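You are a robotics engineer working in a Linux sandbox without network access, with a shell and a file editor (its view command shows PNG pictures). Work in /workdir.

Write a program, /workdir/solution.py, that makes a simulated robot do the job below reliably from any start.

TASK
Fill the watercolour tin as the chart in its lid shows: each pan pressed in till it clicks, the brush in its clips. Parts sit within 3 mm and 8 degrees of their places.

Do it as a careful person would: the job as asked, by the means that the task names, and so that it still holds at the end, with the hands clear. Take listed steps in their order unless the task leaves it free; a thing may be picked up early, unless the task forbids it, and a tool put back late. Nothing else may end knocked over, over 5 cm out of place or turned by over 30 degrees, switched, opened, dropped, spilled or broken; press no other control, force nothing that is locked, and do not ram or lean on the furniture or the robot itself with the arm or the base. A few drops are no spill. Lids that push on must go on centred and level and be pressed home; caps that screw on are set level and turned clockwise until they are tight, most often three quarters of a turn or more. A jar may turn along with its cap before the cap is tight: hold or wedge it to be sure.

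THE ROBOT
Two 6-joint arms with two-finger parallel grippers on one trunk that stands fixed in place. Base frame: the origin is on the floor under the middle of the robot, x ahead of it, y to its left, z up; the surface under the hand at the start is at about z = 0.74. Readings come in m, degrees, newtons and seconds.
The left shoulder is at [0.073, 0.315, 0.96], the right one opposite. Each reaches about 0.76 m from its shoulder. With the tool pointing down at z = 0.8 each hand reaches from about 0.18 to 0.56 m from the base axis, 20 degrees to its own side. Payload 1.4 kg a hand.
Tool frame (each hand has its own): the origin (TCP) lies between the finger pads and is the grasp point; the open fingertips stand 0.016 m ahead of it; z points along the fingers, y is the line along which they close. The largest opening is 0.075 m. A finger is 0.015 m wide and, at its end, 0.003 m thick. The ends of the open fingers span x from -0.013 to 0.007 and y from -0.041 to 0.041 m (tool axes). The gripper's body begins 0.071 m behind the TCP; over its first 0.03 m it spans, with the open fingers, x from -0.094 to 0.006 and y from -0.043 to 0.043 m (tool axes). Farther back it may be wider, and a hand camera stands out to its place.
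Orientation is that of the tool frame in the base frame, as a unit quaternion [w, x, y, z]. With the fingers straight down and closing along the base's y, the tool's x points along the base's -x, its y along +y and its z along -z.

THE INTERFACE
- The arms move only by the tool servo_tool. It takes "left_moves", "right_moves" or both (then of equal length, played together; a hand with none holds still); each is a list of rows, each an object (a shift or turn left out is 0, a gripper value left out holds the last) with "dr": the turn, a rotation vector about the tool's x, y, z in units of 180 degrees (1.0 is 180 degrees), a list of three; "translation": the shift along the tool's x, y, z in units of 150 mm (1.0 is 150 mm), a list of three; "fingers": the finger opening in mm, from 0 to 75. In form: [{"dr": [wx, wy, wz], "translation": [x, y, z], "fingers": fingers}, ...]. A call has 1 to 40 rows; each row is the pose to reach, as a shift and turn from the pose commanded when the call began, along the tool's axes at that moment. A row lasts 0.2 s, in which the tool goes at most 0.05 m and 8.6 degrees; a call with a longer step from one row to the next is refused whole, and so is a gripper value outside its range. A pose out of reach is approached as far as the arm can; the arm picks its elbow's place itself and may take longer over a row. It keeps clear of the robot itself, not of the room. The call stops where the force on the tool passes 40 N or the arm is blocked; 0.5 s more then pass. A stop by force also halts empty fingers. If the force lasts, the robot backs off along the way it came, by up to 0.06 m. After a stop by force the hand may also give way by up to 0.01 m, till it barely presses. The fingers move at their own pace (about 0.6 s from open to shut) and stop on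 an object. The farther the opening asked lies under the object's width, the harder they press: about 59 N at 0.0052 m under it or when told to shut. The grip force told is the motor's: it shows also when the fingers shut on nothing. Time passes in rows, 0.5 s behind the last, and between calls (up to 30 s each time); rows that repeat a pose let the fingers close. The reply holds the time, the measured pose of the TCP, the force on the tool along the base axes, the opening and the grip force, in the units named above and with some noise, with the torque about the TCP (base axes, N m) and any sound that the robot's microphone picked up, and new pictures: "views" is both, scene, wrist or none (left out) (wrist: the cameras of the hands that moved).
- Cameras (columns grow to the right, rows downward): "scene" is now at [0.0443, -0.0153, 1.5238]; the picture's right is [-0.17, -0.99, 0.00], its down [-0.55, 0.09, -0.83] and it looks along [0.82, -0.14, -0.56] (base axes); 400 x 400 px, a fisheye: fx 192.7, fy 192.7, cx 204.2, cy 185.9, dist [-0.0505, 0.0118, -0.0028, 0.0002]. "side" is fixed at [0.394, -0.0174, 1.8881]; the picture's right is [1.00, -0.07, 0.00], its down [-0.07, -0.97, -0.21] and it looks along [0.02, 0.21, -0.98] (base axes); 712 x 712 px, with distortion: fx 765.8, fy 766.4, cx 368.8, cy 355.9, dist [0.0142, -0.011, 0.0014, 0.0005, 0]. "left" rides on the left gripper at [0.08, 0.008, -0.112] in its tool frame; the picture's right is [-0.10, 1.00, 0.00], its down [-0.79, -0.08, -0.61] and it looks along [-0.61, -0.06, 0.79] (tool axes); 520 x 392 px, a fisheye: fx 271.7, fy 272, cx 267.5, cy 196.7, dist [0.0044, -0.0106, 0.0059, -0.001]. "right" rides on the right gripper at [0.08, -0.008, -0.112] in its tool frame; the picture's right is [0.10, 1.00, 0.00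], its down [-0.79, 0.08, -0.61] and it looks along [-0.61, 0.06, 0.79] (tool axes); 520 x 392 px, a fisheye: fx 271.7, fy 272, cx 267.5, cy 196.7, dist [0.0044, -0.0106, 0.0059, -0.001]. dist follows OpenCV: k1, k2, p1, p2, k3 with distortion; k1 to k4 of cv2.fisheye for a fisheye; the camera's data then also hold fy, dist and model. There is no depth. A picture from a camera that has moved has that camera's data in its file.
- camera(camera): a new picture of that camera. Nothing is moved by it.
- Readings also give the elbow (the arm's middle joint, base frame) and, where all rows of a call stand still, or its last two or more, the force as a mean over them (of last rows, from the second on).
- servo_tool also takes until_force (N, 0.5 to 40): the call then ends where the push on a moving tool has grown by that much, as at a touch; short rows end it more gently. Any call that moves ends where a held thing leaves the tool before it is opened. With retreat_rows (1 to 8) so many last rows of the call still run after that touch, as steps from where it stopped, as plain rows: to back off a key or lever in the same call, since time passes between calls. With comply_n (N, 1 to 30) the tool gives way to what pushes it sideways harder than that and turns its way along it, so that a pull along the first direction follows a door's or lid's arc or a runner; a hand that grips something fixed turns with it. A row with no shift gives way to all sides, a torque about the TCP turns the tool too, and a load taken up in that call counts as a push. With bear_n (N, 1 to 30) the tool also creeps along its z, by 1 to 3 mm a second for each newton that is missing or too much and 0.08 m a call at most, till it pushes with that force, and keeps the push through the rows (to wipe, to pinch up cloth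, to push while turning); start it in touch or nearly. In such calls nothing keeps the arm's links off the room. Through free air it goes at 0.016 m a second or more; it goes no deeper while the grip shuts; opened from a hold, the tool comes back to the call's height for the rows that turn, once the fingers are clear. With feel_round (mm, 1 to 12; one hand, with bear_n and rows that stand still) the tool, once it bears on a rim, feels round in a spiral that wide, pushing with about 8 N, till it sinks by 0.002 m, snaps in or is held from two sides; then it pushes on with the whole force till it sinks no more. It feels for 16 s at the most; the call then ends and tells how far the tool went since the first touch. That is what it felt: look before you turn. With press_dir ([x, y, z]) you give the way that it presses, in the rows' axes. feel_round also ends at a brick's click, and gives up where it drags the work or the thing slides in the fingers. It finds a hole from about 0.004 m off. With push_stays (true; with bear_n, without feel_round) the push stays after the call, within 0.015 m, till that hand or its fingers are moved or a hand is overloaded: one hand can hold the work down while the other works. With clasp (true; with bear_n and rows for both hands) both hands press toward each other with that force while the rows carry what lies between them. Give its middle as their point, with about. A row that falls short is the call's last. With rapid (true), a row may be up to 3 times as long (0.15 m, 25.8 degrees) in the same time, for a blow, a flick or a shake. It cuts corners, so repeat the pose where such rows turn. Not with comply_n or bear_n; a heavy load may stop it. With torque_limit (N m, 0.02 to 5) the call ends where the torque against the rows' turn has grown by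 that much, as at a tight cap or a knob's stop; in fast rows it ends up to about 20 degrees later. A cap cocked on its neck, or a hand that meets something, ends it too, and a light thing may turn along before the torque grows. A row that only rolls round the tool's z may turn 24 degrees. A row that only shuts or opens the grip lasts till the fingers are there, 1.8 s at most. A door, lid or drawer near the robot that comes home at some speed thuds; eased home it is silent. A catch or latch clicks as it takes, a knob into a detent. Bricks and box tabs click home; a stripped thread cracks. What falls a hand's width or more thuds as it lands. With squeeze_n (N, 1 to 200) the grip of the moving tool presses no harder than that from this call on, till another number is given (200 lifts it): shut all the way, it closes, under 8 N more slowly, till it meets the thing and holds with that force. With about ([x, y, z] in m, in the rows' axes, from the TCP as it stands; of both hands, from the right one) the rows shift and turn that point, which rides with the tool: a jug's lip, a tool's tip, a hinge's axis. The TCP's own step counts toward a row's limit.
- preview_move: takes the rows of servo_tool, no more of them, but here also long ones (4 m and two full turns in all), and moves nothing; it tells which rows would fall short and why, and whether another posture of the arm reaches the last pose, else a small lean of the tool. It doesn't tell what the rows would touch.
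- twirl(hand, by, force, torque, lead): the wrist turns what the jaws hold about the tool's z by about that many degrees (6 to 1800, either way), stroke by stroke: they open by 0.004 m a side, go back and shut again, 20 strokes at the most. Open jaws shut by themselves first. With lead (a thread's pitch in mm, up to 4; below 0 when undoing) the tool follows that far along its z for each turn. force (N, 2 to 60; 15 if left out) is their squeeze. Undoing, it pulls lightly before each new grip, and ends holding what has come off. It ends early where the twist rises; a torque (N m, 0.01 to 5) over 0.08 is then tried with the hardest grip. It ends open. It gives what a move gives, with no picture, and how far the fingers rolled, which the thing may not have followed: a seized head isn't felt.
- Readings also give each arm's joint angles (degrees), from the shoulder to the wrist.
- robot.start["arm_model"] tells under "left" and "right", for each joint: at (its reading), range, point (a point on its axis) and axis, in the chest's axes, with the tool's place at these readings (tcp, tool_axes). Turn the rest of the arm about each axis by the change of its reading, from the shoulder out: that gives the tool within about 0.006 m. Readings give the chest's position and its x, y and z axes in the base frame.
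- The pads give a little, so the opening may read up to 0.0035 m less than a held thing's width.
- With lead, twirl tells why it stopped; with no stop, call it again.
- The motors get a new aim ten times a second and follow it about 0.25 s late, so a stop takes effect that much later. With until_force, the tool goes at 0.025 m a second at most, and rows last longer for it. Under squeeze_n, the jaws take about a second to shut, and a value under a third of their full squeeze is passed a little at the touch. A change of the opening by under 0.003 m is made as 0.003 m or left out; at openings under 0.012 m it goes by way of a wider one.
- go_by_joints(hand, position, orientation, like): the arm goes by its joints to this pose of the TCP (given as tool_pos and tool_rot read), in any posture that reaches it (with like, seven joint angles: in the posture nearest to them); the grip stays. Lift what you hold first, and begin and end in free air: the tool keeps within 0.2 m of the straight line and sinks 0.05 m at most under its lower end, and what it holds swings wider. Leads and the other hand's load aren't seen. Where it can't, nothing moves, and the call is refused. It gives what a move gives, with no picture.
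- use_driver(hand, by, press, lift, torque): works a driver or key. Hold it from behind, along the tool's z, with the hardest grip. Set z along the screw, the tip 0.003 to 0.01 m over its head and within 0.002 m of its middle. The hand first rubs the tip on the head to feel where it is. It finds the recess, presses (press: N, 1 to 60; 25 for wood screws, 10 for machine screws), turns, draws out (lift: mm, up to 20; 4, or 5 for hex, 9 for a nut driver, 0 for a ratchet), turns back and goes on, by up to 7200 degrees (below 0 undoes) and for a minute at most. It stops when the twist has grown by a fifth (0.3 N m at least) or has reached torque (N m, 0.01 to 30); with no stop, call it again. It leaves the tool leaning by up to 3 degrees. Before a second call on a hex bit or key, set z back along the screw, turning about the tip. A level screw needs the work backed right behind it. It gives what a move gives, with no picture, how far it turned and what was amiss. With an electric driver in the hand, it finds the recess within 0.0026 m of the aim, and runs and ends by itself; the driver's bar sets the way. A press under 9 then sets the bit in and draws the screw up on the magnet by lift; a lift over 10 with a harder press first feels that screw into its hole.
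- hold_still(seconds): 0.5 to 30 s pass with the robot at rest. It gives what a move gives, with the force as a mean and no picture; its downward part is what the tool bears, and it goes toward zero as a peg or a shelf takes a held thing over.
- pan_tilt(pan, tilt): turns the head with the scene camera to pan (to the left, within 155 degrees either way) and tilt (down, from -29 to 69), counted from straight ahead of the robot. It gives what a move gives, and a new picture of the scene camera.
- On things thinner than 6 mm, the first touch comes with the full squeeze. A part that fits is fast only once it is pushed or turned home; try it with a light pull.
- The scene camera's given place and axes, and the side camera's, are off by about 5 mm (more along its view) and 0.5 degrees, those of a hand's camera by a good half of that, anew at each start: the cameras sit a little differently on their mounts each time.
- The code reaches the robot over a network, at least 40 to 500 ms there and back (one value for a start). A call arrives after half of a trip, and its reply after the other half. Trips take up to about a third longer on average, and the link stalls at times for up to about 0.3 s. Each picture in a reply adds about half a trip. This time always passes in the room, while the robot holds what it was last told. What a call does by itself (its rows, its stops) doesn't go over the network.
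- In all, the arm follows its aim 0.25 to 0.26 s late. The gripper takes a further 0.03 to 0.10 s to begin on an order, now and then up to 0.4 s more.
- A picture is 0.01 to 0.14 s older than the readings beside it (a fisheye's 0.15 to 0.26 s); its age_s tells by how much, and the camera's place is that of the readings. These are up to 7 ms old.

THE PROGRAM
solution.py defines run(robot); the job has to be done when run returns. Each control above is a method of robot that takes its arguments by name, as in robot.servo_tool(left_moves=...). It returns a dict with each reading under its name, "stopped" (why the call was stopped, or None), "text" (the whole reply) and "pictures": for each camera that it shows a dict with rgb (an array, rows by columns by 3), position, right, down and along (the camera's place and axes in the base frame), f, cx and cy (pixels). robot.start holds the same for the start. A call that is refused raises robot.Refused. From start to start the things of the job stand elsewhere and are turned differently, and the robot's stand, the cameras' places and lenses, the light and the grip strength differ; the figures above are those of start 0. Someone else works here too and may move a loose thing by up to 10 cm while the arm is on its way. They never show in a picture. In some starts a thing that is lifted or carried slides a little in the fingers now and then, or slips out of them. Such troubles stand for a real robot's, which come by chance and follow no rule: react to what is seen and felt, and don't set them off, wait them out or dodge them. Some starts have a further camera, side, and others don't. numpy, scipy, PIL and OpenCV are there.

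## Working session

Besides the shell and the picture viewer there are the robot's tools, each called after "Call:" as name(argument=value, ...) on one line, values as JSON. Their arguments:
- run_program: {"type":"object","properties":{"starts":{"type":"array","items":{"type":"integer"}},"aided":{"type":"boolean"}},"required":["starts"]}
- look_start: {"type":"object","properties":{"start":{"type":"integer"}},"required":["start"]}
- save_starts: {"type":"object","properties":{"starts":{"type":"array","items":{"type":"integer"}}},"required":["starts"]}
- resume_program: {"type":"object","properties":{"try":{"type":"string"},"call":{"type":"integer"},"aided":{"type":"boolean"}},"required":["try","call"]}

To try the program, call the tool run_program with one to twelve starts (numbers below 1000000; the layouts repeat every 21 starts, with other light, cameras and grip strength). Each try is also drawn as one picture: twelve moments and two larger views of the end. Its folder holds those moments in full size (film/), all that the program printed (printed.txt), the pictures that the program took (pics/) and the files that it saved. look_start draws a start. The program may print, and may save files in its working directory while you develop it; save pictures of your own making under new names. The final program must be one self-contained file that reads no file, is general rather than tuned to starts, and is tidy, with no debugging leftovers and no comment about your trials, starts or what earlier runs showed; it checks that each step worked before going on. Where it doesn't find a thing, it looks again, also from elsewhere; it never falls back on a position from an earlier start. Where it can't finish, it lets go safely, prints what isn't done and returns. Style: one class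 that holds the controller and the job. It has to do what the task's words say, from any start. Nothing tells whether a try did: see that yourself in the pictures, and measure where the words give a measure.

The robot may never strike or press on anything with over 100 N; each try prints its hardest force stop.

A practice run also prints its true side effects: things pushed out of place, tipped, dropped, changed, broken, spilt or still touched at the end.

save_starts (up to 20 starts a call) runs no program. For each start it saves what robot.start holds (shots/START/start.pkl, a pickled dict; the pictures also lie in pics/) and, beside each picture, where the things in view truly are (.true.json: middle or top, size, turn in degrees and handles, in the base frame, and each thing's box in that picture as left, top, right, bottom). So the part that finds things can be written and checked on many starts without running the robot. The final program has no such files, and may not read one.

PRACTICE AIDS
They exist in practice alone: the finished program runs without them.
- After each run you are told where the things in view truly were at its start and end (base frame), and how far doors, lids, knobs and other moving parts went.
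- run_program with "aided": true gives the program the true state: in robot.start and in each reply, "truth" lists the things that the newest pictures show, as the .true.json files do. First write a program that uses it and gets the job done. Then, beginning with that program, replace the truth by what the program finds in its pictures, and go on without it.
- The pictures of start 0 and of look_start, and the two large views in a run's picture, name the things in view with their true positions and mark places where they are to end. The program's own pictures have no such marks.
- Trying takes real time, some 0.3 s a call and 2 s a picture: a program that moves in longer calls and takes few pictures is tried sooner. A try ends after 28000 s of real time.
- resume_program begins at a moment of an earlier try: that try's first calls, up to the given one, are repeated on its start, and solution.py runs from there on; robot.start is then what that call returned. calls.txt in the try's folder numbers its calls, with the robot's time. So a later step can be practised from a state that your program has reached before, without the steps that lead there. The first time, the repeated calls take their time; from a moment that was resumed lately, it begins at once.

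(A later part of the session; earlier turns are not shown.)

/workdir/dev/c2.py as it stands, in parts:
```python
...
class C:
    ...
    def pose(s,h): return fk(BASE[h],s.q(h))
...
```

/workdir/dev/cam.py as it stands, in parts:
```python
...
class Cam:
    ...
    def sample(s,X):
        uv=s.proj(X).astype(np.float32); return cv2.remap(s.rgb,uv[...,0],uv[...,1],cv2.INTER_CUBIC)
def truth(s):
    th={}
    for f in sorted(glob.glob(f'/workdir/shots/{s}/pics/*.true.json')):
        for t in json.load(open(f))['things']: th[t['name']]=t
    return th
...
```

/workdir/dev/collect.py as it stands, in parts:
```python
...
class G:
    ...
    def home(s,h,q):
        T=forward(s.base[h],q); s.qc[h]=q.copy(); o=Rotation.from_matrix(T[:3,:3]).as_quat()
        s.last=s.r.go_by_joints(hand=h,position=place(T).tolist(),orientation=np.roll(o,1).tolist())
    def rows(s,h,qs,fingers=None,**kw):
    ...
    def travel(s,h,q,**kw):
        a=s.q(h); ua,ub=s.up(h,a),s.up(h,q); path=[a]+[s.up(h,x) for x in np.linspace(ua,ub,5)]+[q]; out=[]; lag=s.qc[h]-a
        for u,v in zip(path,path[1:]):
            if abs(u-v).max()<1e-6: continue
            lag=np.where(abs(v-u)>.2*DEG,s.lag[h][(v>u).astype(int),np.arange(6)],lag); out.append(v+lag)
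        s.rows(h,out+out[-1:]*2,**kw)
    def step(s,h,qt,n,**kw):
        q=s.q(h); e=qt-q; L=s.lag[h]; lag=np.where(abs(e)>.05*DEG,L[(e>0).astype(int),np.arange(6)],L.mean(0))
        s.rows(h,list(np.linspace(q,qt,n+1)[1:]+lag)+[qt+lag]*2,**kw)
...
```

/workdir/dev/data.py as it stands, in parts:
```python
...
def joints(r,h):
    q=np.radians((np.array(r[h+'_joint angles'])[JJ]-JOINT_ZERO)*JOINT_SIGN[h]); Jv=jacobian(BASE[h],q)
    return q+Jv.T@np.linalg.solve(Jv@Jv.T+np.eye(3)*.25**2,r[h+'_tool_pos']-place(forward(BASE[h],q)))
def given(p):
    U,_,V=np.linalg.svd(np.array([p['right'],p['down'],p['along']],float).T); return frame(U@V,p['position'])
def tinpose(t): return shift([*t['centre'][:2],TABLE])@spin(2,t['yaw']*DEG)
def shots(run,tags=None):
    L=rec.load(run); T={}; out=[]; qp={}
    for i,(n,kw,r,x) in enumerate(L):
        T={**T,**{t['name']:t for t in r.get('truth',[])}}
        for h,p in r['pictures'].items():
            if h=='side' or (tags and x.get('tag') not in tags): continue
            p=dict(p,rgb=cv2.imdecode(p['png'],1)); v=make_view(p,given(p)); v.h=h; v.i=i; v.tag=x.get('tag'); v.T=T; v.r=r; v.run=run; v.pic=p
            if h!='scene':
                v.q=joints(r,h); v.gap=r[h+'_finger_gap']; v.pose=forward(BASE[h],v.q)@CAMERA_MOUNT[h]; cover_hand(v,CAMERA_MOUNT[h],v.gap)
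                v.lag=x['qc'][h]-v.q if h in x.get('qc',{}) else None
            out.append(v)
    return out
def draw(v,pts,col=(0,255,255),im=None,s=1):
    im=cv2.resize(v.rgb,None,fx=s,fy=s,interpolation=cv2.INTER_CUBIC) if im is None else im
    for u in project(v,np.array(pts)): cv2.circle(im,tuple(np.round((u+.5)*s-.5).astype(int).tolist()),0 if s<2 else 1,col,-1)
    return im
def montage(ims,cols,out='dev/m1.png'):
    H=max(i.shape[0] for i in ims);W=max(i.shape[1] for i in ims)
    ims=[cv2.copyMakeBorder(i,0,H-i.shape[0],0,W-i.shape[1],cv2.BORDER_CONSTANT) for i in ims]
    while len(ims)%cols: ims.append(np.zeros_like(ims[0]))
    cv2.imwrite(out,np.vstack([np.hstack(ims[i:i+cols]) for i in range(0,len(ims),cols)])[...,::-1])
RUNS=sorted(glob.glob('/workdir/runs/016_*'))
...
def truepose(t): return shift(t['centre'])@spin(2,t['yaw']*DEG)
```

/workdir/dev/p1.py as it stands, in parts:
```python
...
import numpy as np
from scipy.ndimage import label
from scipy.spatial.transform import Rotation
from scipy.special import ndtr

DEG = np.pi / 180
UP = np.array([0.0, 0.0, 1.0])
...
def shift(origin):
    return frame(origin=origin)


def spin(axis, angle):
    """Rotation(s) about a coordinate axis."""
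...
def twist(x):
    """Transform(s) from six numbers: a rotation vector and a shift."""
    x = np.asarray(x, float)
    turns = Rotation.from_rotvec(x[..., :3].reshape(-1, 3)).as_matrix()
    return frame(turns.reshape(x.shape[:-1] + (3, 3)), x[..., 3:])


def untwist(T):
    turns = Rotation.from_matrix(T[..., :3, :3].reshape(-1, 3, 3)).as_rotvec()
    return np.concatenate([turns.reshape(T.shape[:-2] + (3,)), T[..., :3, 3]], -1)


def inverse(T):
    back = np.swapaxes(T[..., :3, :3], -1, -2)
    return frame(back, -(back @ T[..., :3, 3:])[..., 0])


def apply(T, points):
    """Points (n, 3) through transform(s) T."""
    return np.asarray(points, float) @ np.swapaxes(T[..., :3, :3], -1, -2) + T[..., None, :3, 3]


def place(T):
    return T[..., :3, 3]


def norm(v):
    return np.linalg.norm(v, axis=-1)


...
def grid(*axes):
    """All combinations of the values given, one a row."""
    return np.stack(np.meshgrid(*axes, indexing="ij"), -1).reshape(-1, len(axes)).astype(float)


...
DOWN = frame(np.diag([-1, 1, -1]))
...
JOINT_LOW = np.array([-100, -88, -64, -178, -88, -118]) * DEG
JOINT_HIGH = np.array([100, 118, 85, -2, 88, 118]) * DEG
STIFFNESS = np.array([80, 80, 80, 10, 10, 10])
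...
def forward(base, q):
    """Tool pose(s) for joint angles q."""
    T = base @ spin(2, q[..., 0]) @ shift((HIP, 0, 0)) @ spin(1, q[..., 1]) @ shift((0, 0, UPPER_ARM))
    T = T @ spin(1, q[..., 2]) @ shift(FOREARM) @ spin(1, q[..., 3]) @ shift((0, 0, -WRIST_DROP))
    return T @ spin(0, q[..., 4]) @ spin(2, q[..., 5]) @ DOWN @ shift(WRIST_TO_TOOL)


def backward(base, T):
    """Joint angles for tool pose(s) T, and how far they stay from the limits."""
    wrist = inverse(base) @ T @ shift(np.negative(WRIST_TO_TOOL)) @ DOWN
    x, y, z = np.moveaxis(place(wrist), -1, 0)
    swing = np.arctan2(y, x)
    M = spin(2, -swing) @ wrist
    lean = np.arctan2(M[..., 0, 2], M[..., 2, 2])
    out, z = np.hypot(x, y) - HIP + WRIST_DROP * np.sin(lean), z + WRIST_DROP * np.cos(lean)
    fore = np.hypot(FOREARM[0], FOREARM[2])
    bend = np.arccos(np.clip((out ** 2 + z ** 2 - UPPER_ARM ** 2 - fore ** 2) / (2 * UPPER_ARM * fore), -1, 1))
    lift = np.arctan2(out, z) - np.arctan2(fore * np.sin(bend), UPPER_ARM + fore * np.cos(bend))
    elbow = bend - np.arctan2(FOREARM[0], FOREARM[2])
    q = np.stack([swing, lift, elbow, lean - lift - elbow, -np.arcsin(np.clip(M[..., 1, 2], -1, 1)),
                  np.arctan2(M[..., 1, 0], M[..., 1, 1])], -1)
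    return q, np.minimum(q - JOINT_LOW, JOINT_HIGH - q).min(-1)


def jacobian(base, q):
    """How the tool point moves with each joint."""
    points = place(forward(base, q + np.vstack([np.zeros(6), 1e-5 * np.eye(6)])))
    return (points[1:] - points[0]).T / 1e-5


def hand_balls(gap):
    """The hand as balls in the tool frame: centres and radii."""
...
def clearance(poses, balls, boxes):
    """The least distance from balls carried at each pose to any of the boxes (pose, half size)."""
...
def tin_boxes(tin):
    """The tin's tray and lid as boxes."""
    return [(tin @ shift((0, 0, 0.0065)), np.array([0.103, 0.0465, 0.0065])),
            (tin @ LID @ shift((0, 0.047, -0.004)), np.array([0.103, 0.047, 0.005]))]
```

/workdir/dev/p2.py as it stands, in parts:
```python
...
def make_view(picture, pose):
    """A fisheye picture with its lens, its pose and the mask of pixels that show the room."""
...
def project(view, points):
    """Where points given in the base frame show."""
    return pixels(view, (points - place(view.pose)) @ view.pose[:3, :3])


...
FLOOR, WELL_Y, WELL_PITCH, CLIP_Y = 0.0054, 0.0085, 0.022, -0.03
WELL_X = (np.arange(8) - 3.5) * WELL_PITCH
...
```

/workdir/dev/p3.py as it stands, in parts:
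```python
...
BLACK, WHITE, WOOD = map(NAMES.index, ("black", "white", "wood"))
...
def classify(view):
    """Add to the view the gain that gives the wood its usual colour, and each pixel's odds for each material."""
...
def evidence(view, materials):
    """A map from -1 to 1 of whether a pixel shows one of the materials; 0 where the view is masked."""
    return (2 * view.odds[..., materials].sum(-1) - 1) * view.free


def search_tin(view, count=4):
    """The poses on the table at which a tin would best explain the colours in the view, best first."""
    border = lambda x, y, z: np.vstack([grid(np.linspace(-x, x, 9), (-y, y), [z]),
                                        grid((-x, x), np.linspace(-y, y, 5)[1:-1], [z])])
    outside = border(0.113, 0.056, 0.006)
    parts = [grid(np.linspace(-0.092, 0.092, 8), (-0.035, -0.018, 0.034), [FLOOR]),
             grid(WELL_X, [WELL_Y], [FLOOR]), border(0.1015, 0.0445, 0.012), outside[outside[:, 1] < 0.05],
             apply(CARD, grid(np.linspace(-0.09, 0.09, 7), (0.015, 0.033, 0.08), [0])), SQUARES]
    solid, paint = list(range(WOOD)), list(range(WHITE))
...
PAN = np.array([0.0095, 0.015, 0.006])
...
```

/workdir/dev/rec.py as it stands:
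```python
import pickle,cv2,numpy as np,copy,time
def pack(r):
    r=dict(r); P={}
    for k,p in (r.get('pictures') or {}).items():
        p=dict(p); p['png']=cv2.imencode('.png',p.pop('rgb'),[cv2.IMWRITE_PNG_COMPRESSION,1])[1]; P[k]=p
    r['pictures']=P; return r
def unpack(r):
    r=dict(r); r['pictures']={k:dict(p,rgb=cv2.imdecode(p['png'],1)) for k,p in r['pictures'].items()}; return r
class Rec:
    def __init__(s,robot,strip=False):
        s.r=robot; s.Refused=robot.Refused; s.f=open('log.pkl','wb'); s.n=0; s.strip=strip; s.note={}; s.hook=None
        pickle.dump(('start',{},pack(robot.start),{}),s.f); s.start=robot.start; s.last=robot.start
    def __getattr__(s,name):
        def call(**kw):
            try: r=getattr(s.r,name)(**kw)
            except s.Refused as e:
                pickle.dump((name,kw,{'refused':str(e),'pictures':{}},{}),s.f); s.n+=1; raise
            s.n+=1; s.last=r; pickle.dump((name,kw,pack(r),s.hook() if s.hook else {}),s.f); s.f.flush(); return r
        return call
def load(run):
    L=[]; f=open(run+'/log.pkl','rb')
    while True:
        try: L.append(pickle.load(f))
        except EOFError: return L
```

```bash
cd /workdir; cat > /tmp/a.py <<'E'
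import sys,pickle; sys.path.insert(0,'dev')
from data import *
for r in ('013','015'):
    L=pickle.load(open(f'runs/{r}_start26/log.pkl','rb'))
    for i,(n,kw,rep) in enumerate(L):
        if 'qc' in rep and rep['qc']:
            for h,qc in rep['qc'].items():
                if 'left_tool_pos' in rep and abs(rep[h+'_contact_force'][2])>14:
                    q=joints(rep,h); d=untwist(inverse(forward(BASE[h],q))@forward(BASE[h],qc))
                    print(r,i,h,np.degrees(q),np.degrees(qc-q),d[:3]/DEG,d[3:]*1e3,rep[h+'_contact_force'],rep['stopped'])
E
python3 /tmp/a.py | tail -22
```

```text
013 13 left [-35.6   54.07 -17.5  -46.58   4.7   33.1 ] [-0.06  4.8   2.37 -1.02  0.38  0.32] [-3.68  4.92  0.26] [31.32 17.02 40.35] [1.0, -1.4, 15.5] None
013 14 left [-35.6   54.1  -17.49 -46.6    4.7   33.1 ] [-0.06  5.42  2.71 -0.91  0.5   0.31] [-4.35  5.74  0.37] [36.44 20.31 45.03] [2.1, -1.2, 17.7] None
013 15 left [-35.58  54.15 -17.49 -46.56   4.71  33.09] [-0.08  6.02  3.05 -0.86  0.6   0.3 ] [-4.98  6.51  0.5 ] [41.47 23.3  49.56] [0.8, -0.8, 18.2] None
013 16 left [-35.6   54.23 -17.49 -46.61   4.7   33.1 ] [-0.06  6.59  3.4  -0.72  0.72  0.28] [-5.65  7.32  0.6 ] [46.53 26.84 53.7 ] [-0.2, 0.6, 20.2] None
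013 17 left [-35.59  54.32 -17.49 -46.6    4.71  33.1 ] [-0.07  7.48  3.91 -0.6   0.89  0.25] [-6.62  8.5   0.79] [54.22 31.74 60.01] [-2.7, 1.3, 22.7] None
013 18 left [-35.62  54.39 -17.17 -46.67   4.69  33.1 ] [-0.04  8.38  4.1  -0.4   1.07  0.23] [-7.48  9.47  0.91] [60.02 35.95 65.43] [-0.5, 1.0, 24.6] None
013 19 left [-35.57  54.58 -17.22 -46.61   4.71  33.1 ] [-0.09  9.17  4.66 -0.33  1.23  0.21] [-8.37 10.57  1.13] [67.58 40.47 70.84] [-0.4, -0.1, 28.5] None
013 20 left [-35.62  55.08 -17.11 -46.7    4.69  33.1 ] [-0.04  9.63  5.07 -0.11  1.42  0.18] [-9.13 11.38  1.23] [72.69 44.68 73.73] [-0.1, -0.1, 29.7] None
015 1 left [-35.1   55.09 -19.4  -45.49   4.7   32.7 ] [-0.16  5.87  2.33 -1.12  0.45  0.17] [-4.18  5.69  0.59] [36.16 18.52 47.79] [-0.2, 0.3, 16.2] None
015 2 left [-35.18  55.27 -19.41 -45.5    4.81  32.7 ] [-0.08  7.64  3.38 -0.91  0.68  0.13] [-6.02  8.1   0.85] [51.25 28.37 61.12] [0.6, -0.7, 22.9] None
015 3 left [-35.12  55.62 -19.89 -45.1    4.79  32.7 ] [-0.13  8.59  4.54 -1.18  0.93  0.1 ] [-7.2   9.51  1.13] [61.79 34.72 69.67] [-2.8, 2.0, 26.2] None
015 4 left [-35.19  55.93 -19.59 -45.11   4.81  32.7 ] [-0.07  9.26  4.77 -1.07  1.08  0.08] [-7.88 10.27  1.19] [66.32 38.31 73.87] [0.8, -0.3, 28.2] None
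015 5 left [-35.16  56.31 -19.58 -45.09   4.81  32.7 ] [-0.09  9.54  5.1  -1.03  1.19  0.08] [-8.32 10.76  1.3 ] [69.8  40.52 75.95] [1.0, 0.2, 29.6] None
015 6 left [-35.19  56.38 -19.6  -45.09   4.8   32.7 ] [-0.07 10.13  5.46 -0.97  1.31  0.06] [-8.96 11.53  1.4 ] [74.94 44.08 79.79] [1.4, -1.1, 31.0] None
015 32 left [-31.92  67.66 -43.11 -39.19   6.69  29.3 ] [ 0.18  5.91  3.29  0.54 -0.23 -0.35] [-4.55  8.57  1.28] [53.42 24.29 51.93] [-0.9, 0.2, 15.6] None
015 33 left [-31.91  67.8  -43.01 -39.32   6.7   29.3 ] [ 0.17  6.89  3.77  1.09 -0.2  -0.37] [-5.54 10.3   1.55] [64.12 29.35 58.62] [-2.5, 1.1, 18.1] None
015 34 left [-31.97  67.95 -43.1  -39.28   6.71  29.3 ] [ 0.23  7.84  4.45  1.48 -0.18 -0.38] [-6.54 12.06  1.74] [75.03 35.17 65.59] [-4.9, 2.2, 21.1] None
015 35 left [-31.93  67.9  -42.48 -39.57   6.69  29.3 ] [ 0.19  9.01  4.41  2.21 -0.13 -0.41] [-7.47 13.64  2.02] [84.55 39.52 71.43] [-1.9, 1.2, 25.3] None
```

```bash
cd /workdir; cat > /tmp/a.py <<'E'
import sys,pickle; sys.path.insert(0,'dev')
from data import *
g,P=pickle.load(open('dev/offs.pkl','rb'))
S={r:rec.load(r)[0][2] for r in RUNS}
def err(p,h,q): return (place(forward(BASE[h]@twist(np.r_[p[6:8]*DEG,0,p[8:]*1e-3]),q+p[:6]*DEG))-place(forward(BASE[h],q)))*1e3
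for (r,h),p in P.items():
    q0=joints(S[r],h); sg=1 if h=='left' else -1
    q1=backward(BASE[h],shift((.45,sg*.1,.78))@DOWN)[0]
    q2=backward(BASE[h],shift((.45,sg*.3,.78))@DOWN)[0]
    print(r[-2:],h[0],p,err(p,h,q0),err(p,h,q1),err(p,h,q2))
E
python3 /tmp/a.py
```

```text
27 l [-0.33  0.26  1.03  1.48 -0.43 -3.15  0.12 -0.6  12.4   1.07  2.35] [1.62 1.82 1.12] [1.   5.92 1.94] [0.82 0.41 2.83]
27 r [ -0.2    0.05  -0.3   -1.5   -1.15  -1.69  -0.25  -0.19 -10.69   3.47   1.75] [-4.34 -1.29  2.83] [-0.82  2.8   1.64] [-2.06 -0.78  2.71]
28 l [  1.05  -0.1    0.38  -2.32  -1.62   1.11  -0.2   -0.01 -10.45  -0.36   1.94] [-2.41 -1.01 -0.44] [-1.42 -2.14  1.33] [-2.66  0.75 -0.03]
28 r [-0.1   0.8   0.12  1.42  1.24 -2.28 -0.24 -0.63  8.84 -6.06  1.87] [3.73 0.76 2.21] [ 1.44 -6.29  0.63] [ 1.67 -2.13  1.89]
30 l [-0.2  -0.07  0.47  0.23 -0.66  0.47  0.5  -0.57  5.01  2.49  0.66] [ 4.48 -2.06  3.61] [2.18 2.05 1.99] [3.06 0.44 3.64]
30 r [-1.08  0.28  0.64 -0.38  2.93 -1.56 -0.25 -0.59  0.6  -2.47  2.83] [-1.41  0.41  1.81] [ 0.08 -2.85  2.65] [-0.76 -0.83  3.01]
34 l [ 0.3   0.11  0.24  0.2  -0.91  0.19  0.01 -0.05  2.68  2.48 -0.05] [ 2.03  0.21 -1.57] [ 0.47  3.08 -0.96] [ 0.14  1.77 -1.03]
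34 r [ 0.36  0.11  0.92  0.44 -0.43  0.57 -0.51 -0.83  6.58  0.58  1.54] [ 1.08 -2.59 -0.44] [ 1.71 -3.27  1.59] [ 1.18 -0.27  3.91]
36 l [ 0.45  0.87  0.52  3.68 -1.32  1.02  0.34 -0.76 16.81  0.85  2.5 ] [-0.79  0.16  3.63] [0.1  9.39 2.08] [-2.08  0.24  3.98]
36 r [ 0.3   0.14 -0.43 -1.53 -0.42 -2.14 -0.32 -0.06 -7.2  -4.75  0.24] [ 0.68 -5.66  0.95] [ 0.11  0.42 -1.09] [ 1.72 -3.22  0.02]
37 l [ 0.05  0.16 -0.07  0.71  0.55  1.3  -0.14 -0.21  1.35  0.67 -0.15] [-1.04  2.01  0.94] [0.08 2.34 1.2 ] [-1.01  1.2   1.06]
37 r [-0.45  0.69 -0.2   0.53  1.86 -0.26 -0.29 -0.57  2.19 -3.7   1.93] [1.85 0.12 2.75] [ 0.4  -3.91  1.52] [ 0.92 -2.07  2.49]
```

```bash
cd /workdir; python3 - <<'E'
import re
s=open('dev/p1.py').read()
s=s.replace("from scipy.ndimage import label\n","from scipy.optimize import linear_sum_assignment\n").replace("from scipy.special import ndtr\n","")
s=s.replace('''    """Joint angles for tool pose(s) T, and how far they stay from the limits."""''','''    """Joint angles for tool pose(s) T; out of reach, the elbow lies beyond its limit."""''')
s=s.replace('''    q = np.stack([swing, lift, elbow, lean - lift - elbow, -np.arcsin(np.clip(M[..., 1, 2], -1, 1)),
                  np.arctan2(M[..., 1, 0], M[..., 1, 1])], -1)
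    return q, np.minimum(q - JOINT_LOW, JOINT_HIGH - q).min(-1)
''','''    return np.stack([swing, lift, elbow, lean - lift - elbow, -np.arcsin(np.clip(M[..., 1, 2], -1, 1)),
                     np.arctan2(M[..., 1, 0], M[..., 1, 1])], -1)


def leeway(q):
    """How far joint angles stay from their limits."""
    return np.minimum(q - JOINT_LOW, JOINT_HIGH - q).min(-1)


def rise(q, angle):
    """Joint angles that lift the hand almost straight up, by turning the shoulder against the wrist."""
    return np.clip(q + np.multiply.outer(angle, (0, -1, 0, 1, 0, 0)), JOINT_LOW + 2 * DEG, JOINT_HIGH - 2 * DEG)
''')
s=s.replace('''    points = place(forward(base, q + np.vstack([np.zeros(6), 1e-5 * np.eye(6)])))
    return (points[1:] - points[0]).T / 1e-5
''','''    points = place(forward(base, q[..., None, :] + np.vstack([np.zeros(6), 1e-5 * np.eye(6)])))
    return np.swapaxes(points[..., 1:, :] - points[..., :1, :], -1, -2) / 1e-5
''')
open('dev/p1.py','w').write(s)
E
cat > /tmp/plan.py <<'E'
import sys; sys.path.insert(0,'/workdir/dev')
from data import *
from p3 import *
import cam
def pinch(yaws,pitches,depth):
    yaw,pitch=grid(yaws,pitches).T*DEG
    g=spin(2,yaw)@DOWN@spin(1,-pitch)@shift(np.outer(np.sin(pitch),(-.005,0,0))-(.001,0,.0135))
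    return shift(np.outer(depth-apply(g,[(.0065,0,.016),(-.004,0,.016)])[...,2].min(1),UP))@g
ROOM=[(shift((.5,0,.637)),np.array([1,1,.1])),(shift((.85,0,.75)),np.array([.2,1,.1]))]
def rate(h,poses,boxes,gap,press=False):
    q=backward(BASE[h],poses); m=leeway(q); ok=m>3*DEG; room=np.full(m.shape,-1.)
    if ok.any(): room[ok]=clearance(forward(BASE[h],rise(q[ok][:,None],np.array([0,1,2,4,7,11])*DEG)),hand_balls(gap),boxes).min(1)
    aim=q-20*jacobian(BASE[h],q)[...,2,:]/STIFFNESS; d=norm(place(forward(BASE[h],aim))-place(poses))
    return room,d,np.abs(aim-q)[...,3:].max(-1)/DEG
PITCH=np.arange(-35,46,5); G=pinch([0],PITCH,.0005); GX=pinch([90],PITCH,.0005); SYM=spin(2,[0,np.pi])
for n in range(21):
    T=cam.truth(n); tin=tinpose(T['watercolour tin']); lid=tin_boxes(tin)[1:]
    P={k:truepose(t) for k,t in T.items() if k.endswith(' pan')}
    s='%2d '%n
    for i,k in enumerate('gamboge cadmium crimson mauve cobalt viridian umber lampblack'.split()):
        k+=' pan'
        if k not in P: s+='   ?????     '; continue
        boxes=ROOM+tin_boxes(tin)+[(p,PAN) for o,p in P.items() if o!=k]
        W=tin@shift((WELL_X[i],WELL_Y,.011)); best=None; anyp=-1; bp=9
        for h in BASE:
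            r1=rate(h,P[k]@SYM[:,None]@G,boxes,.04)[0].max(0); r2,d,w=rate(h,W@SYM[:,None]@G,ROOM+lid,.036)
            anyp=max(anyp,r1.max(),rate(h,P[k]@SYM[:,None]@GX,boxes,.029)[0].max())
            d=np.where(r2>.002,d,9).min(0); bp=min(bp,d.min()); d=np.where(r1>.002,d,9)
            if best is None or d.min()<best[0]: best=(d.min(),h[0],PITCH[d.argmin()])
        s+=('%s%+3d %3d'%(best[1],best[2],best[0]*1e3) if best[0]<9 else 'STG %4.0f'%(anyp*1e3))+'/%3d  '%(bp*1e3)
    print(s)
E
python3 /tmp/plan.py
```

```text
 0 l+20  75/ 75  STG    0/ 79  l+25  94/ 81  STG   18/ 84  l+10  88/ 88  l+15  94/ 94  r+40 129/102  l+25 111/111  
 1 STG   18/ 55  r +0  61/ 61  r+20  92/ 66  r+10  79/ 74  STG   18/ 85  STG   18/ 98  r+20 112/112  r+45 174/128  
 2 l+20 114/ 97  STG    5/ 94  l+10  88/ 85  r +0  78/ 78  l+10  78/ 71  l +0  66/ 66  r +0  69/ 61  l +0  56/ 56  
 3 l+15  96/ 96  r+35 117/ 88  l +5  81/ 81  l+45 117/ 77  l +0  74/ 74  l +0  71/ 71  STG   13/ 69  l+10  70/ 66  
 4 l+40 134/ 75  r +0  78/ 78  l+30 115/ 82  r+10  88/ 88  STG   17/ 96  l +5  95/ 95  r+25 117/ 90  l+10  88/ 88  
 5 l+15  97/ 97  STG   14/ 85  l +5  76/ 76  r+15  89/ 70  l +0  65/ 65  l +0  61/ 61  r +0  68/ 56  l +0  52/ 52  
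 6 l +0  35/ 35  r +5  95/ 39  l+10  53/ 44  r+25 107/ 49  l +0  54/ 54  l +0  59/ 59  l +0  65/ 65  l +0  70/ 70  
 7 l +0  63/ 63  r+20 108/ 67  l +0  71/ 71  STG   10/ 77  l+10  86/ 86  l+40 138/ 96  r+45 183/108  l+35 140/122  
 8 r+35  86/ 45  r +0  49/ 49  l+10  88/ 52  r+10  63/ 56  r+10  67/ 60  l +0  79/ 64  r +0  69/ 69  l+25  73/ 73  
 9 l+25 123/ 54  r+20  56/ 56  l+15  98/ 60  r +5  62/ 61  r +0  63/ 63  l +0  75/ 65  r +0  68/ 68  l +0  67/ 67  
10 r+10  43/ 32  r +0  36/ 36  l+25  75/ 40  r +0  45/ 45  r +0  50/ 50  l+15  81/ 55  r +0  60/ 60  l+10  88/ 66  
11 l +5  55/ 52  r+10  88/ 57  l +0  62/ 62  r+20 102/ 67  l +5  75/ 75  l+10  85/ 85  r+35 133/ 97  l+20 112/112  
12 r+20  54/ 54  r +0  57/ 57  l +0  69/ 58  r +0  60/ 60  r +0  62/ 62  l+15  98/ 64  r +0  67/ 67  r+45 109/ 69  
13 l+20  85/ 62  r +0  67/ 67  l+20  85/ 75  r+10  85/ 85  l+10  89/ 89  l+15  92/ 92  r+25 128/ 96  l+25 101/101  
14 r -5  67/ 66  r +0  64/ 64  r+30  81/ 62  r +0  60/ 60  r+15  59/ 58  l+30 133/ 55  r+25  53/ 53  r+25  53/ 53  
15 l+30 137/137  r+35 149/122  l+20 109/109  r+25 120/ 96  l+10  85/ 85  l +5  77/ 77  r+10  85/ 71  l +0  66/ 66  
16 l +0  56/ 56  l+40 109/ 59  l+15  76/ 63  l+20  88/ 68  l +0  72/ 72  l +5  78/ 78  STG   16/ 87  l+15  98/ 98  
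17 l+25  65/ 48  r +0  53/ 53  l+20  68/ 58  r +0  63/ 63  STG   14/ 69  l +0  75/ 75  r+10  87/ 77  l +0  79/ 79  
18 r+40 138/106  r+15  95/ 95  l+20 112/ 86  r +5  78/ 78  l+10  87/ 73  STG   11/ 69  r-15  73/ 66  l +0  67/ 62  
19 l+30 113/113  STG   13/105  l+20  98/ 96  STG   10/ 83  l+10  89/ 73  l+15  85/ 65  r +0  60/ 60  l+25  81/ 54  
20 STG   11/112  r+40 146/ 99  STG   18/ 87  r +5  78/ 78  STG   18/ 71  STG   18/ 67  r +0  62/ 62  r+25  89/ 58  
```

```bash
cd /workdir; cat > /tmp/a.py <<'E'
import sys; sys.path.insert(0,'/workdir/dev')
from data import *
import cam,os
ims=[]
for d in sorted(map(int,os.listdir('shots'))):
    S=pickle.load(open(f'shots/{d}/start.pkl','rb'))
    if 'side' not in S['pictures'] or any(d%21==n for n,_ in ims): continue
    c=cam.Cam(S['pictures']['side']); X=grid(np.linspace(.9,.5,130),np.linspace(.5,-.5,330),[.85]).reshape(130,330,3)
    im=c.sample(X).copy(); im[int((.9-.65)/.4*129)]=(0,255,255); im[int((.9-.7)/.4*129),::4]=(0,255,0); im[:,165]=(0,255,255)
    cv2.putText(im,str(d%21),(5,20),0,.7,(255,255,255),2); ims.append((d%21,im))
montage([i for _,i in sorted(ims,key=lambda a:a[0])],4)
E
python3 /tmp/a.py
```

```text
(no output)
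```

View /workdir/dev/m1.png

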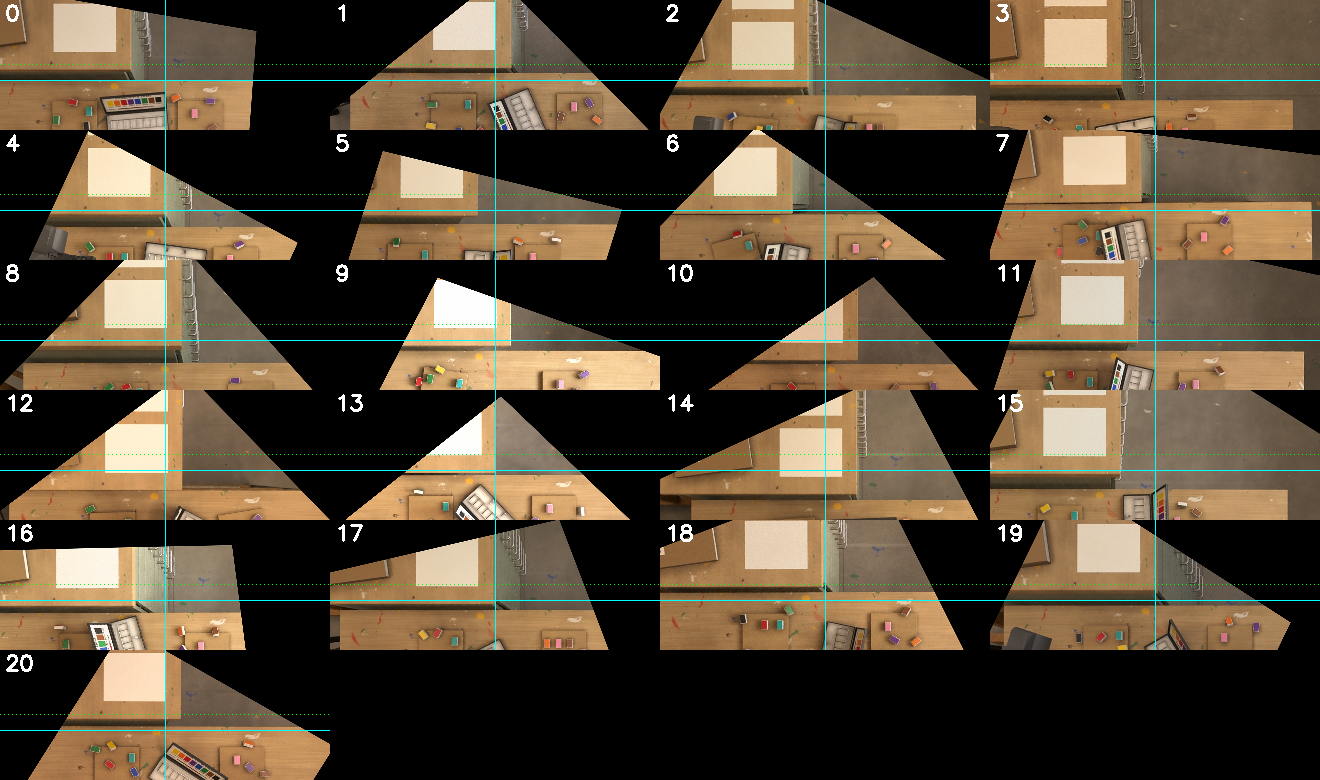

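```bash
cd /workdir; cat >> dev/p3.py <<'E'
E
python3 - <<'E'
s=open('/workdir/dev/p3.py').read()
s=s.replace('''def search_tin(view''','''def far_edge(view):
    """How far ahead the table's wood ends."""
    ahead = np.arange(0.45, 0.75, 0.003)
    wood = sample(evidence(view, [WOOD]), project(view, grid(ahead, np.arange(-0.4, 0.45, 0.01), [TABLE])))
    wood = wood.reshape(len(ahead), -1).mean(1)
    return ahead[np.argmin(np.convolve(wood, [1, 1, 1, 0, -1, -1, -1], "valid")) + 3]


def search_tin(view''')
open('/workdir/dev/p3.py','w').write(s)
E
cat > /tmp/a.py <<'E'
import sys; sys.path.insert(0,'/workdir/dev')
from data import *
from p3 import *
import cam,os
CAB=[.68,.685,.63,.64,.645,.635,.645,.68,.635,.635,.595,.645,.6,.64,.61,.62,.645,.645,.69,.685,.665]
for n in range(21):
    S=pickle.load(open(f'shots/{n}/start.pkl','rb')); p=S['pictures']['scene']; v=make_view(p,given(p)); classify(v)
    T=cam.truth(n); X=[t['centre'][0] for k,t in T.items() if k.endswith(' pan')]
    print(n,'edge %.3f cab %.3f pans %.3f'%(far_edge(v),CAB[n],max(X)),'%.3f'%(CAB[n]-far_edge(v)))
ims=[]
for r in RUNS:
    v=shots(r,('scene',))[0]; classify(v); e=far_edge(v); print(r,int(r[-2:])%21,e); ims.append(draw(v,grid([e],np.arange(-.4,.45,.02),[TABLE]),s=2)[50:500,100:700])
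montage(ims,3)
E
python3 /tmp/a.py
```

```text
0 edge 0.696 cab 0.680 pans 0.622 -0.016
1 edge 0.675 cab 0.685 pans 0.582 0.010
2 edge 0.639 cab 0.630 pans 0.559 -0.009
3 edge 0.639 cab 0.640 pans 0.574 0.001
4 edge 0.648 cab 0.645 pans 0.570 -0.003
5 edge 0.648 cab 0.635 pans 0.579 -0.013
6 edge 0.645 cab 0.645 pans 0.566 -0.000
7 edge 0.675 cab 0.680 pans 0.622 0.005
8 edge 0.642 cab 0.635 pans 0.569 -0.007
9 edge 0.663 cab 0.635 pans 0.568 -0.028
10 edge 0.612 cab 0.595 pans 0.505 -0.017
11 edge 0.645 cab 0.645 pans 0.566 -0.000
12 edge 0.594 cab 0.600 pans 0.521 0.006
13 edge 0.648 cab 0.640 pans 0.577 -0.008
14 edge 0.597 cab 0.610 pans 0.505 0.013
15 edge 0.645 cab 0.620 pans 0.579 -0.025
16 edge 0.639 cab 0.645 pans 0.583 0.006
17 edge 0.639 cab 0.645 pans 0.553 0.006
18 edge 0.693 cab 0.690 pans 0.622 -0.003
19 edge 0.699 cab 0.685 pans 0.625 -0.014
20 edge 0.687 cab 0.665 pans 0.624 -0.022
/workdir/runs/016_start27 6 0.6420000000000001
/workdir/runs/016_start28 7 0.6840000000000002
/workdir/runs/016_start30 9 0.6330000000000002
/workdir/runs/016_start34 13 0.6420000000000001
/workdir/runs/016_start36 15 0.6420000000000001
/workdir/runs/016_start37 16 0.6480000000000001
```

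View /workdir/dev/m1.png

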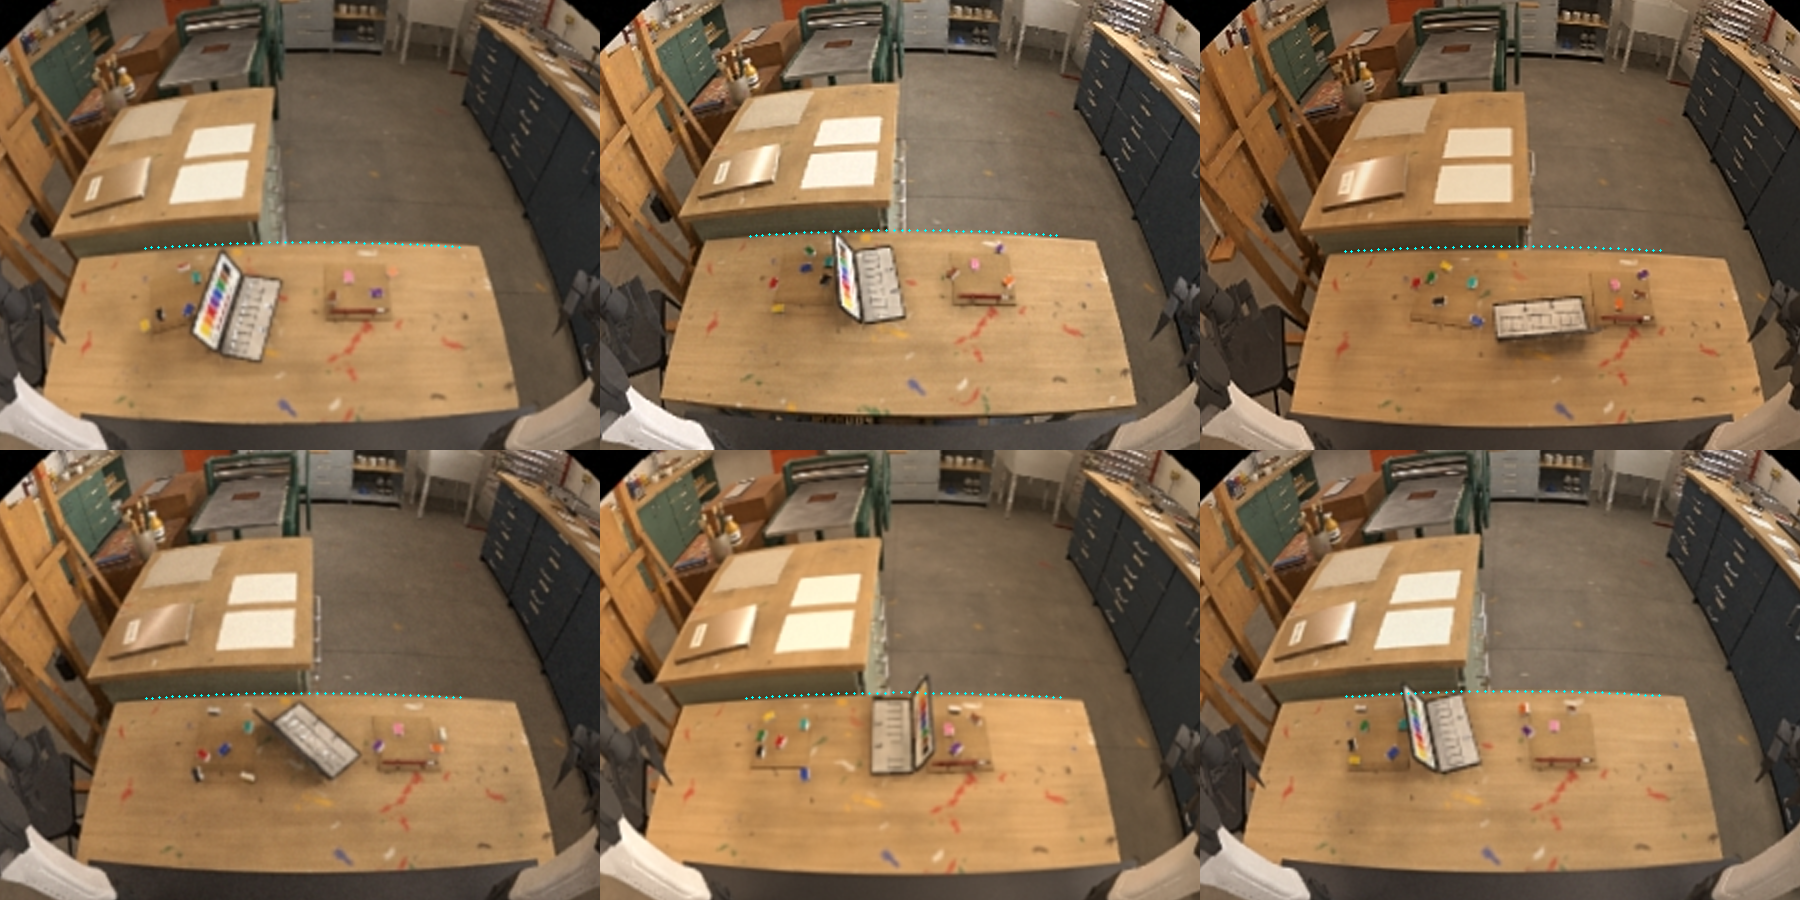

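```bash
cd /workdir; cat > dev/exp2.py <<'E'
from p1 import *
import collect
from collect import G
def run(robot):
    g=G(robot); h='left'
    g.home(h,g.q(h))
    for p,pitch in(((.33,-.12,.775),30),((.33,.3,.775),35),((.33,-.15,.775),0)):
        q=backward(g.base[h],shift(p)@spin(2,np.arctan2(p[1]-.3,p[0]-.06))@DOWN@spin(1,-pitch*DEG)); print('pose',p,pitch,np.degrees(q),np.degrees(leeway(q)))
        if leeway(q)<0: continue
        g.travel(h,q,fingers=0)
        q=backward(g.base[h],shift(np.add(p,(0,0,-.024)))@spin(2,np.arctan2(p[1]-.3,p[0]-.06))@DOWN@spin(1,-pitch*DEG))
        g.step(h,q,8); a=g.qc[h].copy(); q0=g.q(h); J=jacobian(g.base[h],q0)
        try:
            for F in(8,14,18,21,24,27,30):
                t=a-F*J[2]/STIFFNESS
                g.rows(h,list(np.linspace(g.qc[h],t,4)[1:])+[t]*2)
                d=untwist(inverse(forward(g.base[h],g.q(h)))@forward(g.base[h],t))
                print(F,g.last[h+'_contact_force'],g.last[h+'_tool_pos'],np.degrees(t-g.q(h)),'%.0f mm %.0f deg'%(norm(d[3:])*1e3,norm(d[:3])/DEG))
            g.rows(h,list(np.linspace(g.qc[h],a,8)[1:]))
        except AssertionError as e:
            d=untwist(inverse(forward(g.base[h],q0))@forward(g.base[h],t))
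            print('STOP',F,'%.0f mm %.0f deg'%(norm(d[3:])*1e3,norm(d[:3])/DEG),g.last['text'][:700]); g.qc[h]=g.q(h)
        g.rows(h,[rise(g.q(h),12*DEG)]*3); g.home(h,g.q(h))
E
cat > solution.py <<'E'
import sys; sys.path.insert(0,'/workdir/dev')
import rec,exp2
def run(robot): exp2.run(rec.Rec(robot))
E
```

```text
(no output)
```

Call:
run_program(starts=[0])

```text
start 0: the program ran to its end; ended at 47 s after 23 calls; force stops 0; side effects: none; picture: runs/018_start0/film.png
truly, at the start (base frame, m): watercolour tin middle [0.527, 0.088, 0.746], turned -85.0 degrees; travel brush middle [0.476, -0.12, 0.762], turned -90.0 degrees; gamboge pan middle [0.467, 0.23, 0.754], turned -91.0 degrees; cadmium pan middle [0.622, -0.039, 0.746], turned 25.0 degrees; crimson pan middle [0.606, 0.304, 0.754], turned 168.0 degrees; mauve pan middle [0.61, -0.154, 0.754], turned -4.0 degrees; cobalt pan middle [0.453, 0.346, 0.751], turned 128.0 degrees; viridian pan middle [0.546, 0.358, 0.754], turned 85.0 degrees; umber pan middle [0.517, -0.163, 0.754], turned 36.0 degrees; lampblack pan middle [0.525, 0.258, 0.754], turned -85.0 degrees; brush board middle [0.538, -0.12, 0.751], turned -90.0 degrees; rose pan middle [0.568, -0.101, 0.754], turned -90.0 degrees
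truly, at the end (base frame, m): watercolour tin middle [0.527, 0.088, 0.746], turned -85.0 degrees; travel brush middle [0.476, -0.12, 0.762], turned -90.0 degrees; gamboge pan middle [0.467, 0.23, 0.754], turned -91.0 degrees; cadmium pan middle [0.622, -0.039, 0.746], turned 25.0 degrees; crimson pan middle [0.606, 0.304, 0.754], turned 168.0 degrees; mauve pan middle [0.61, -0.154, 0.754], turned -4.0 degrees; cobalt pan middle [0.453, 0.346, 0.751], turned 128.0 degrees; viridian pan middle [0.546, 0.358, 0.754], turned 85.0 degrees; umber pan middle [0.517, -0.163, 0.754], turned 36.0 degrees; lampblack pan middle [0.525, 0.258, 0.754], turned -85.0 degrees; pan board middle [0.538, 0.3, 0.744], turned -90.0 degrees; turquoise pan middle [0.575, 0.25, 0.754], turned -90.0 degrees; watercolour tin lid middle [0.597, 0.094, 0.795], turned to 112.0 degrees (shut 0.0, open 112.0); etching paper middle [0.82, 0.24, 0.85], its own corners [[0.745, 0.145, 0.85], [0.895, 0.145, 0.85], [0.895, 0.335, 0.85], [0.745, 0.335, 0.85]], 100% lying open; brush board middle [0.538, -0.12, 0.751], turned -90.0 degrees; rose pan middle [0.568, -0.101, 0.754], turned -90.0 degrees
truly, parts that move: watercolour tin lid turns from 0 (shut) to 112 (open) degrees: 112 at the start, 112 to 112 on the way, 112 at the end
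pose (0.33, -0.12, 0.775) 30 [-57.26  45.31   2.29 -77.6   -0.    -0.  ] 42.7352262721076
8 [-2.7, 1.6, 14.4] [0.3289, -0.1169, 0.7514] [ 0.34  4.45  2.4   1.61  1.35 -0.26] 64 mm 9 deg
14 [-3.3, 1.8, 20.2] [0.329, -0.1158, 0.7504] [ 0.34  6.51  3.61  4.29  1.18 -0.16] 99 mm 14 deg
18 [-2.4, 3.0, 24.0] [0.3274, -0.1134, 0.7483] [ 0.34  7.77  3.92  6.14  1.2  -0.17] 118 mm 18 deg
21 [-2.4, 1.5, 27.1] [0.3264, -0.1116, 0.7463] [ 0.34  8.7   4.42  7.33  1.12 -0.07] 133 mm 20 deg
24 [-2.7, 2.1, 28.9] [0.3256, -0.1091, 0.7422] [ 0.34  9.23  5.03  8.62  1.04 -0.07] 146 mm 23 deg
STOP 27 177 mm 28 deg time: 22.1
left_tool_pos: [0.3282, -0.118, 0.7526]
left_tool_rot: [0.223, 0.467, 0.847, -0.125]
left_contact_force: [-1.7, 0.9, 4.7]
left_mean force: [-1.95, 1.5, 31.37]
left_moment: [0.02, -0.02, 0.01]
left_finger_gap: 0.0
left_finger_force: 41.8
left_joint angles: [57.2, 48.0, 0.0, 93.2, 9.2, 89.5, -0.5]
left_elbow: [0.1769, 0.118, 1.1371]
right_tool_pos: [0.297, -0.401, 0.949]
right_tool_rot: [-0.016, 0.009, 1.0, -0.002]
right_contact_force: [0.0, -0.2, -0.4]
right_mean force: [-0.07, -0.13, 0.5]
right_moment: [0.0, 0.0, 0.01]
right_finger_gap: 0.0751
right_finger_force: 0.1
right_joint angles: [-19.4, 7.8, 0.0, 103.7, 70.1, 90.9, -18.4]
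right_elbow: [0.113, -0.318, 1.2219]
left joints al
pose (0.33, 0.3, 0.775) 35 [   0.      7.3    69.44 -111.74   -0.      0.  ] 15.563529381375105
8 [-11.6, 2.1, 27.5] [0.3191, 0.3004, 0.7505] [-0.6   4.24  0.66  1.72 -1.    0.85] 36 mm 7 deg
14 [-11.4, 2.3, 27.3] [0.3191, 0.3004, 0.7505] [-0.6   5.27  1.41  5.16 -1.    0.85] 61 mm 12 deg
18 [-11.8, 1.2, 26.8] [0.3191, 0.3004, 0.7505] [-0.6   5.85  1.9   7.39 -1.    0.85] 77 mm 15 deg
21 [-11.6, 1.3, 27.6] [0.3191, 0.3004, 0.7505] [-0.6   6.37  2.18  9.06 -1.    0.85] 89 mm 18 deg
24 [-12.4, 1.3, 27.2] [0.3191, 0.3004, 0.7505] [-0.6   6.88  2.55 10.83 -1.    0.85] 102 mm 20 deg
27 [-12.1, 0.8, 27.9] [0.3191, 0.3004, 0.7505] [-0.6   7.4   2.92 12.5  -1.1   0.85] 114 mm 23 deg
30 [-11.4, 1.1, 26.6] [0.3191, 0.3004, 0.7505] [-0.6   7.92  3.29 14.17 -1.1   0.85] 126 mm 25 deg
pose (0.33, -0.15, 0.775) 0 [-59.04  84.24 -76.24  -8.    -0.     0.  ] -12.23921488820876
```

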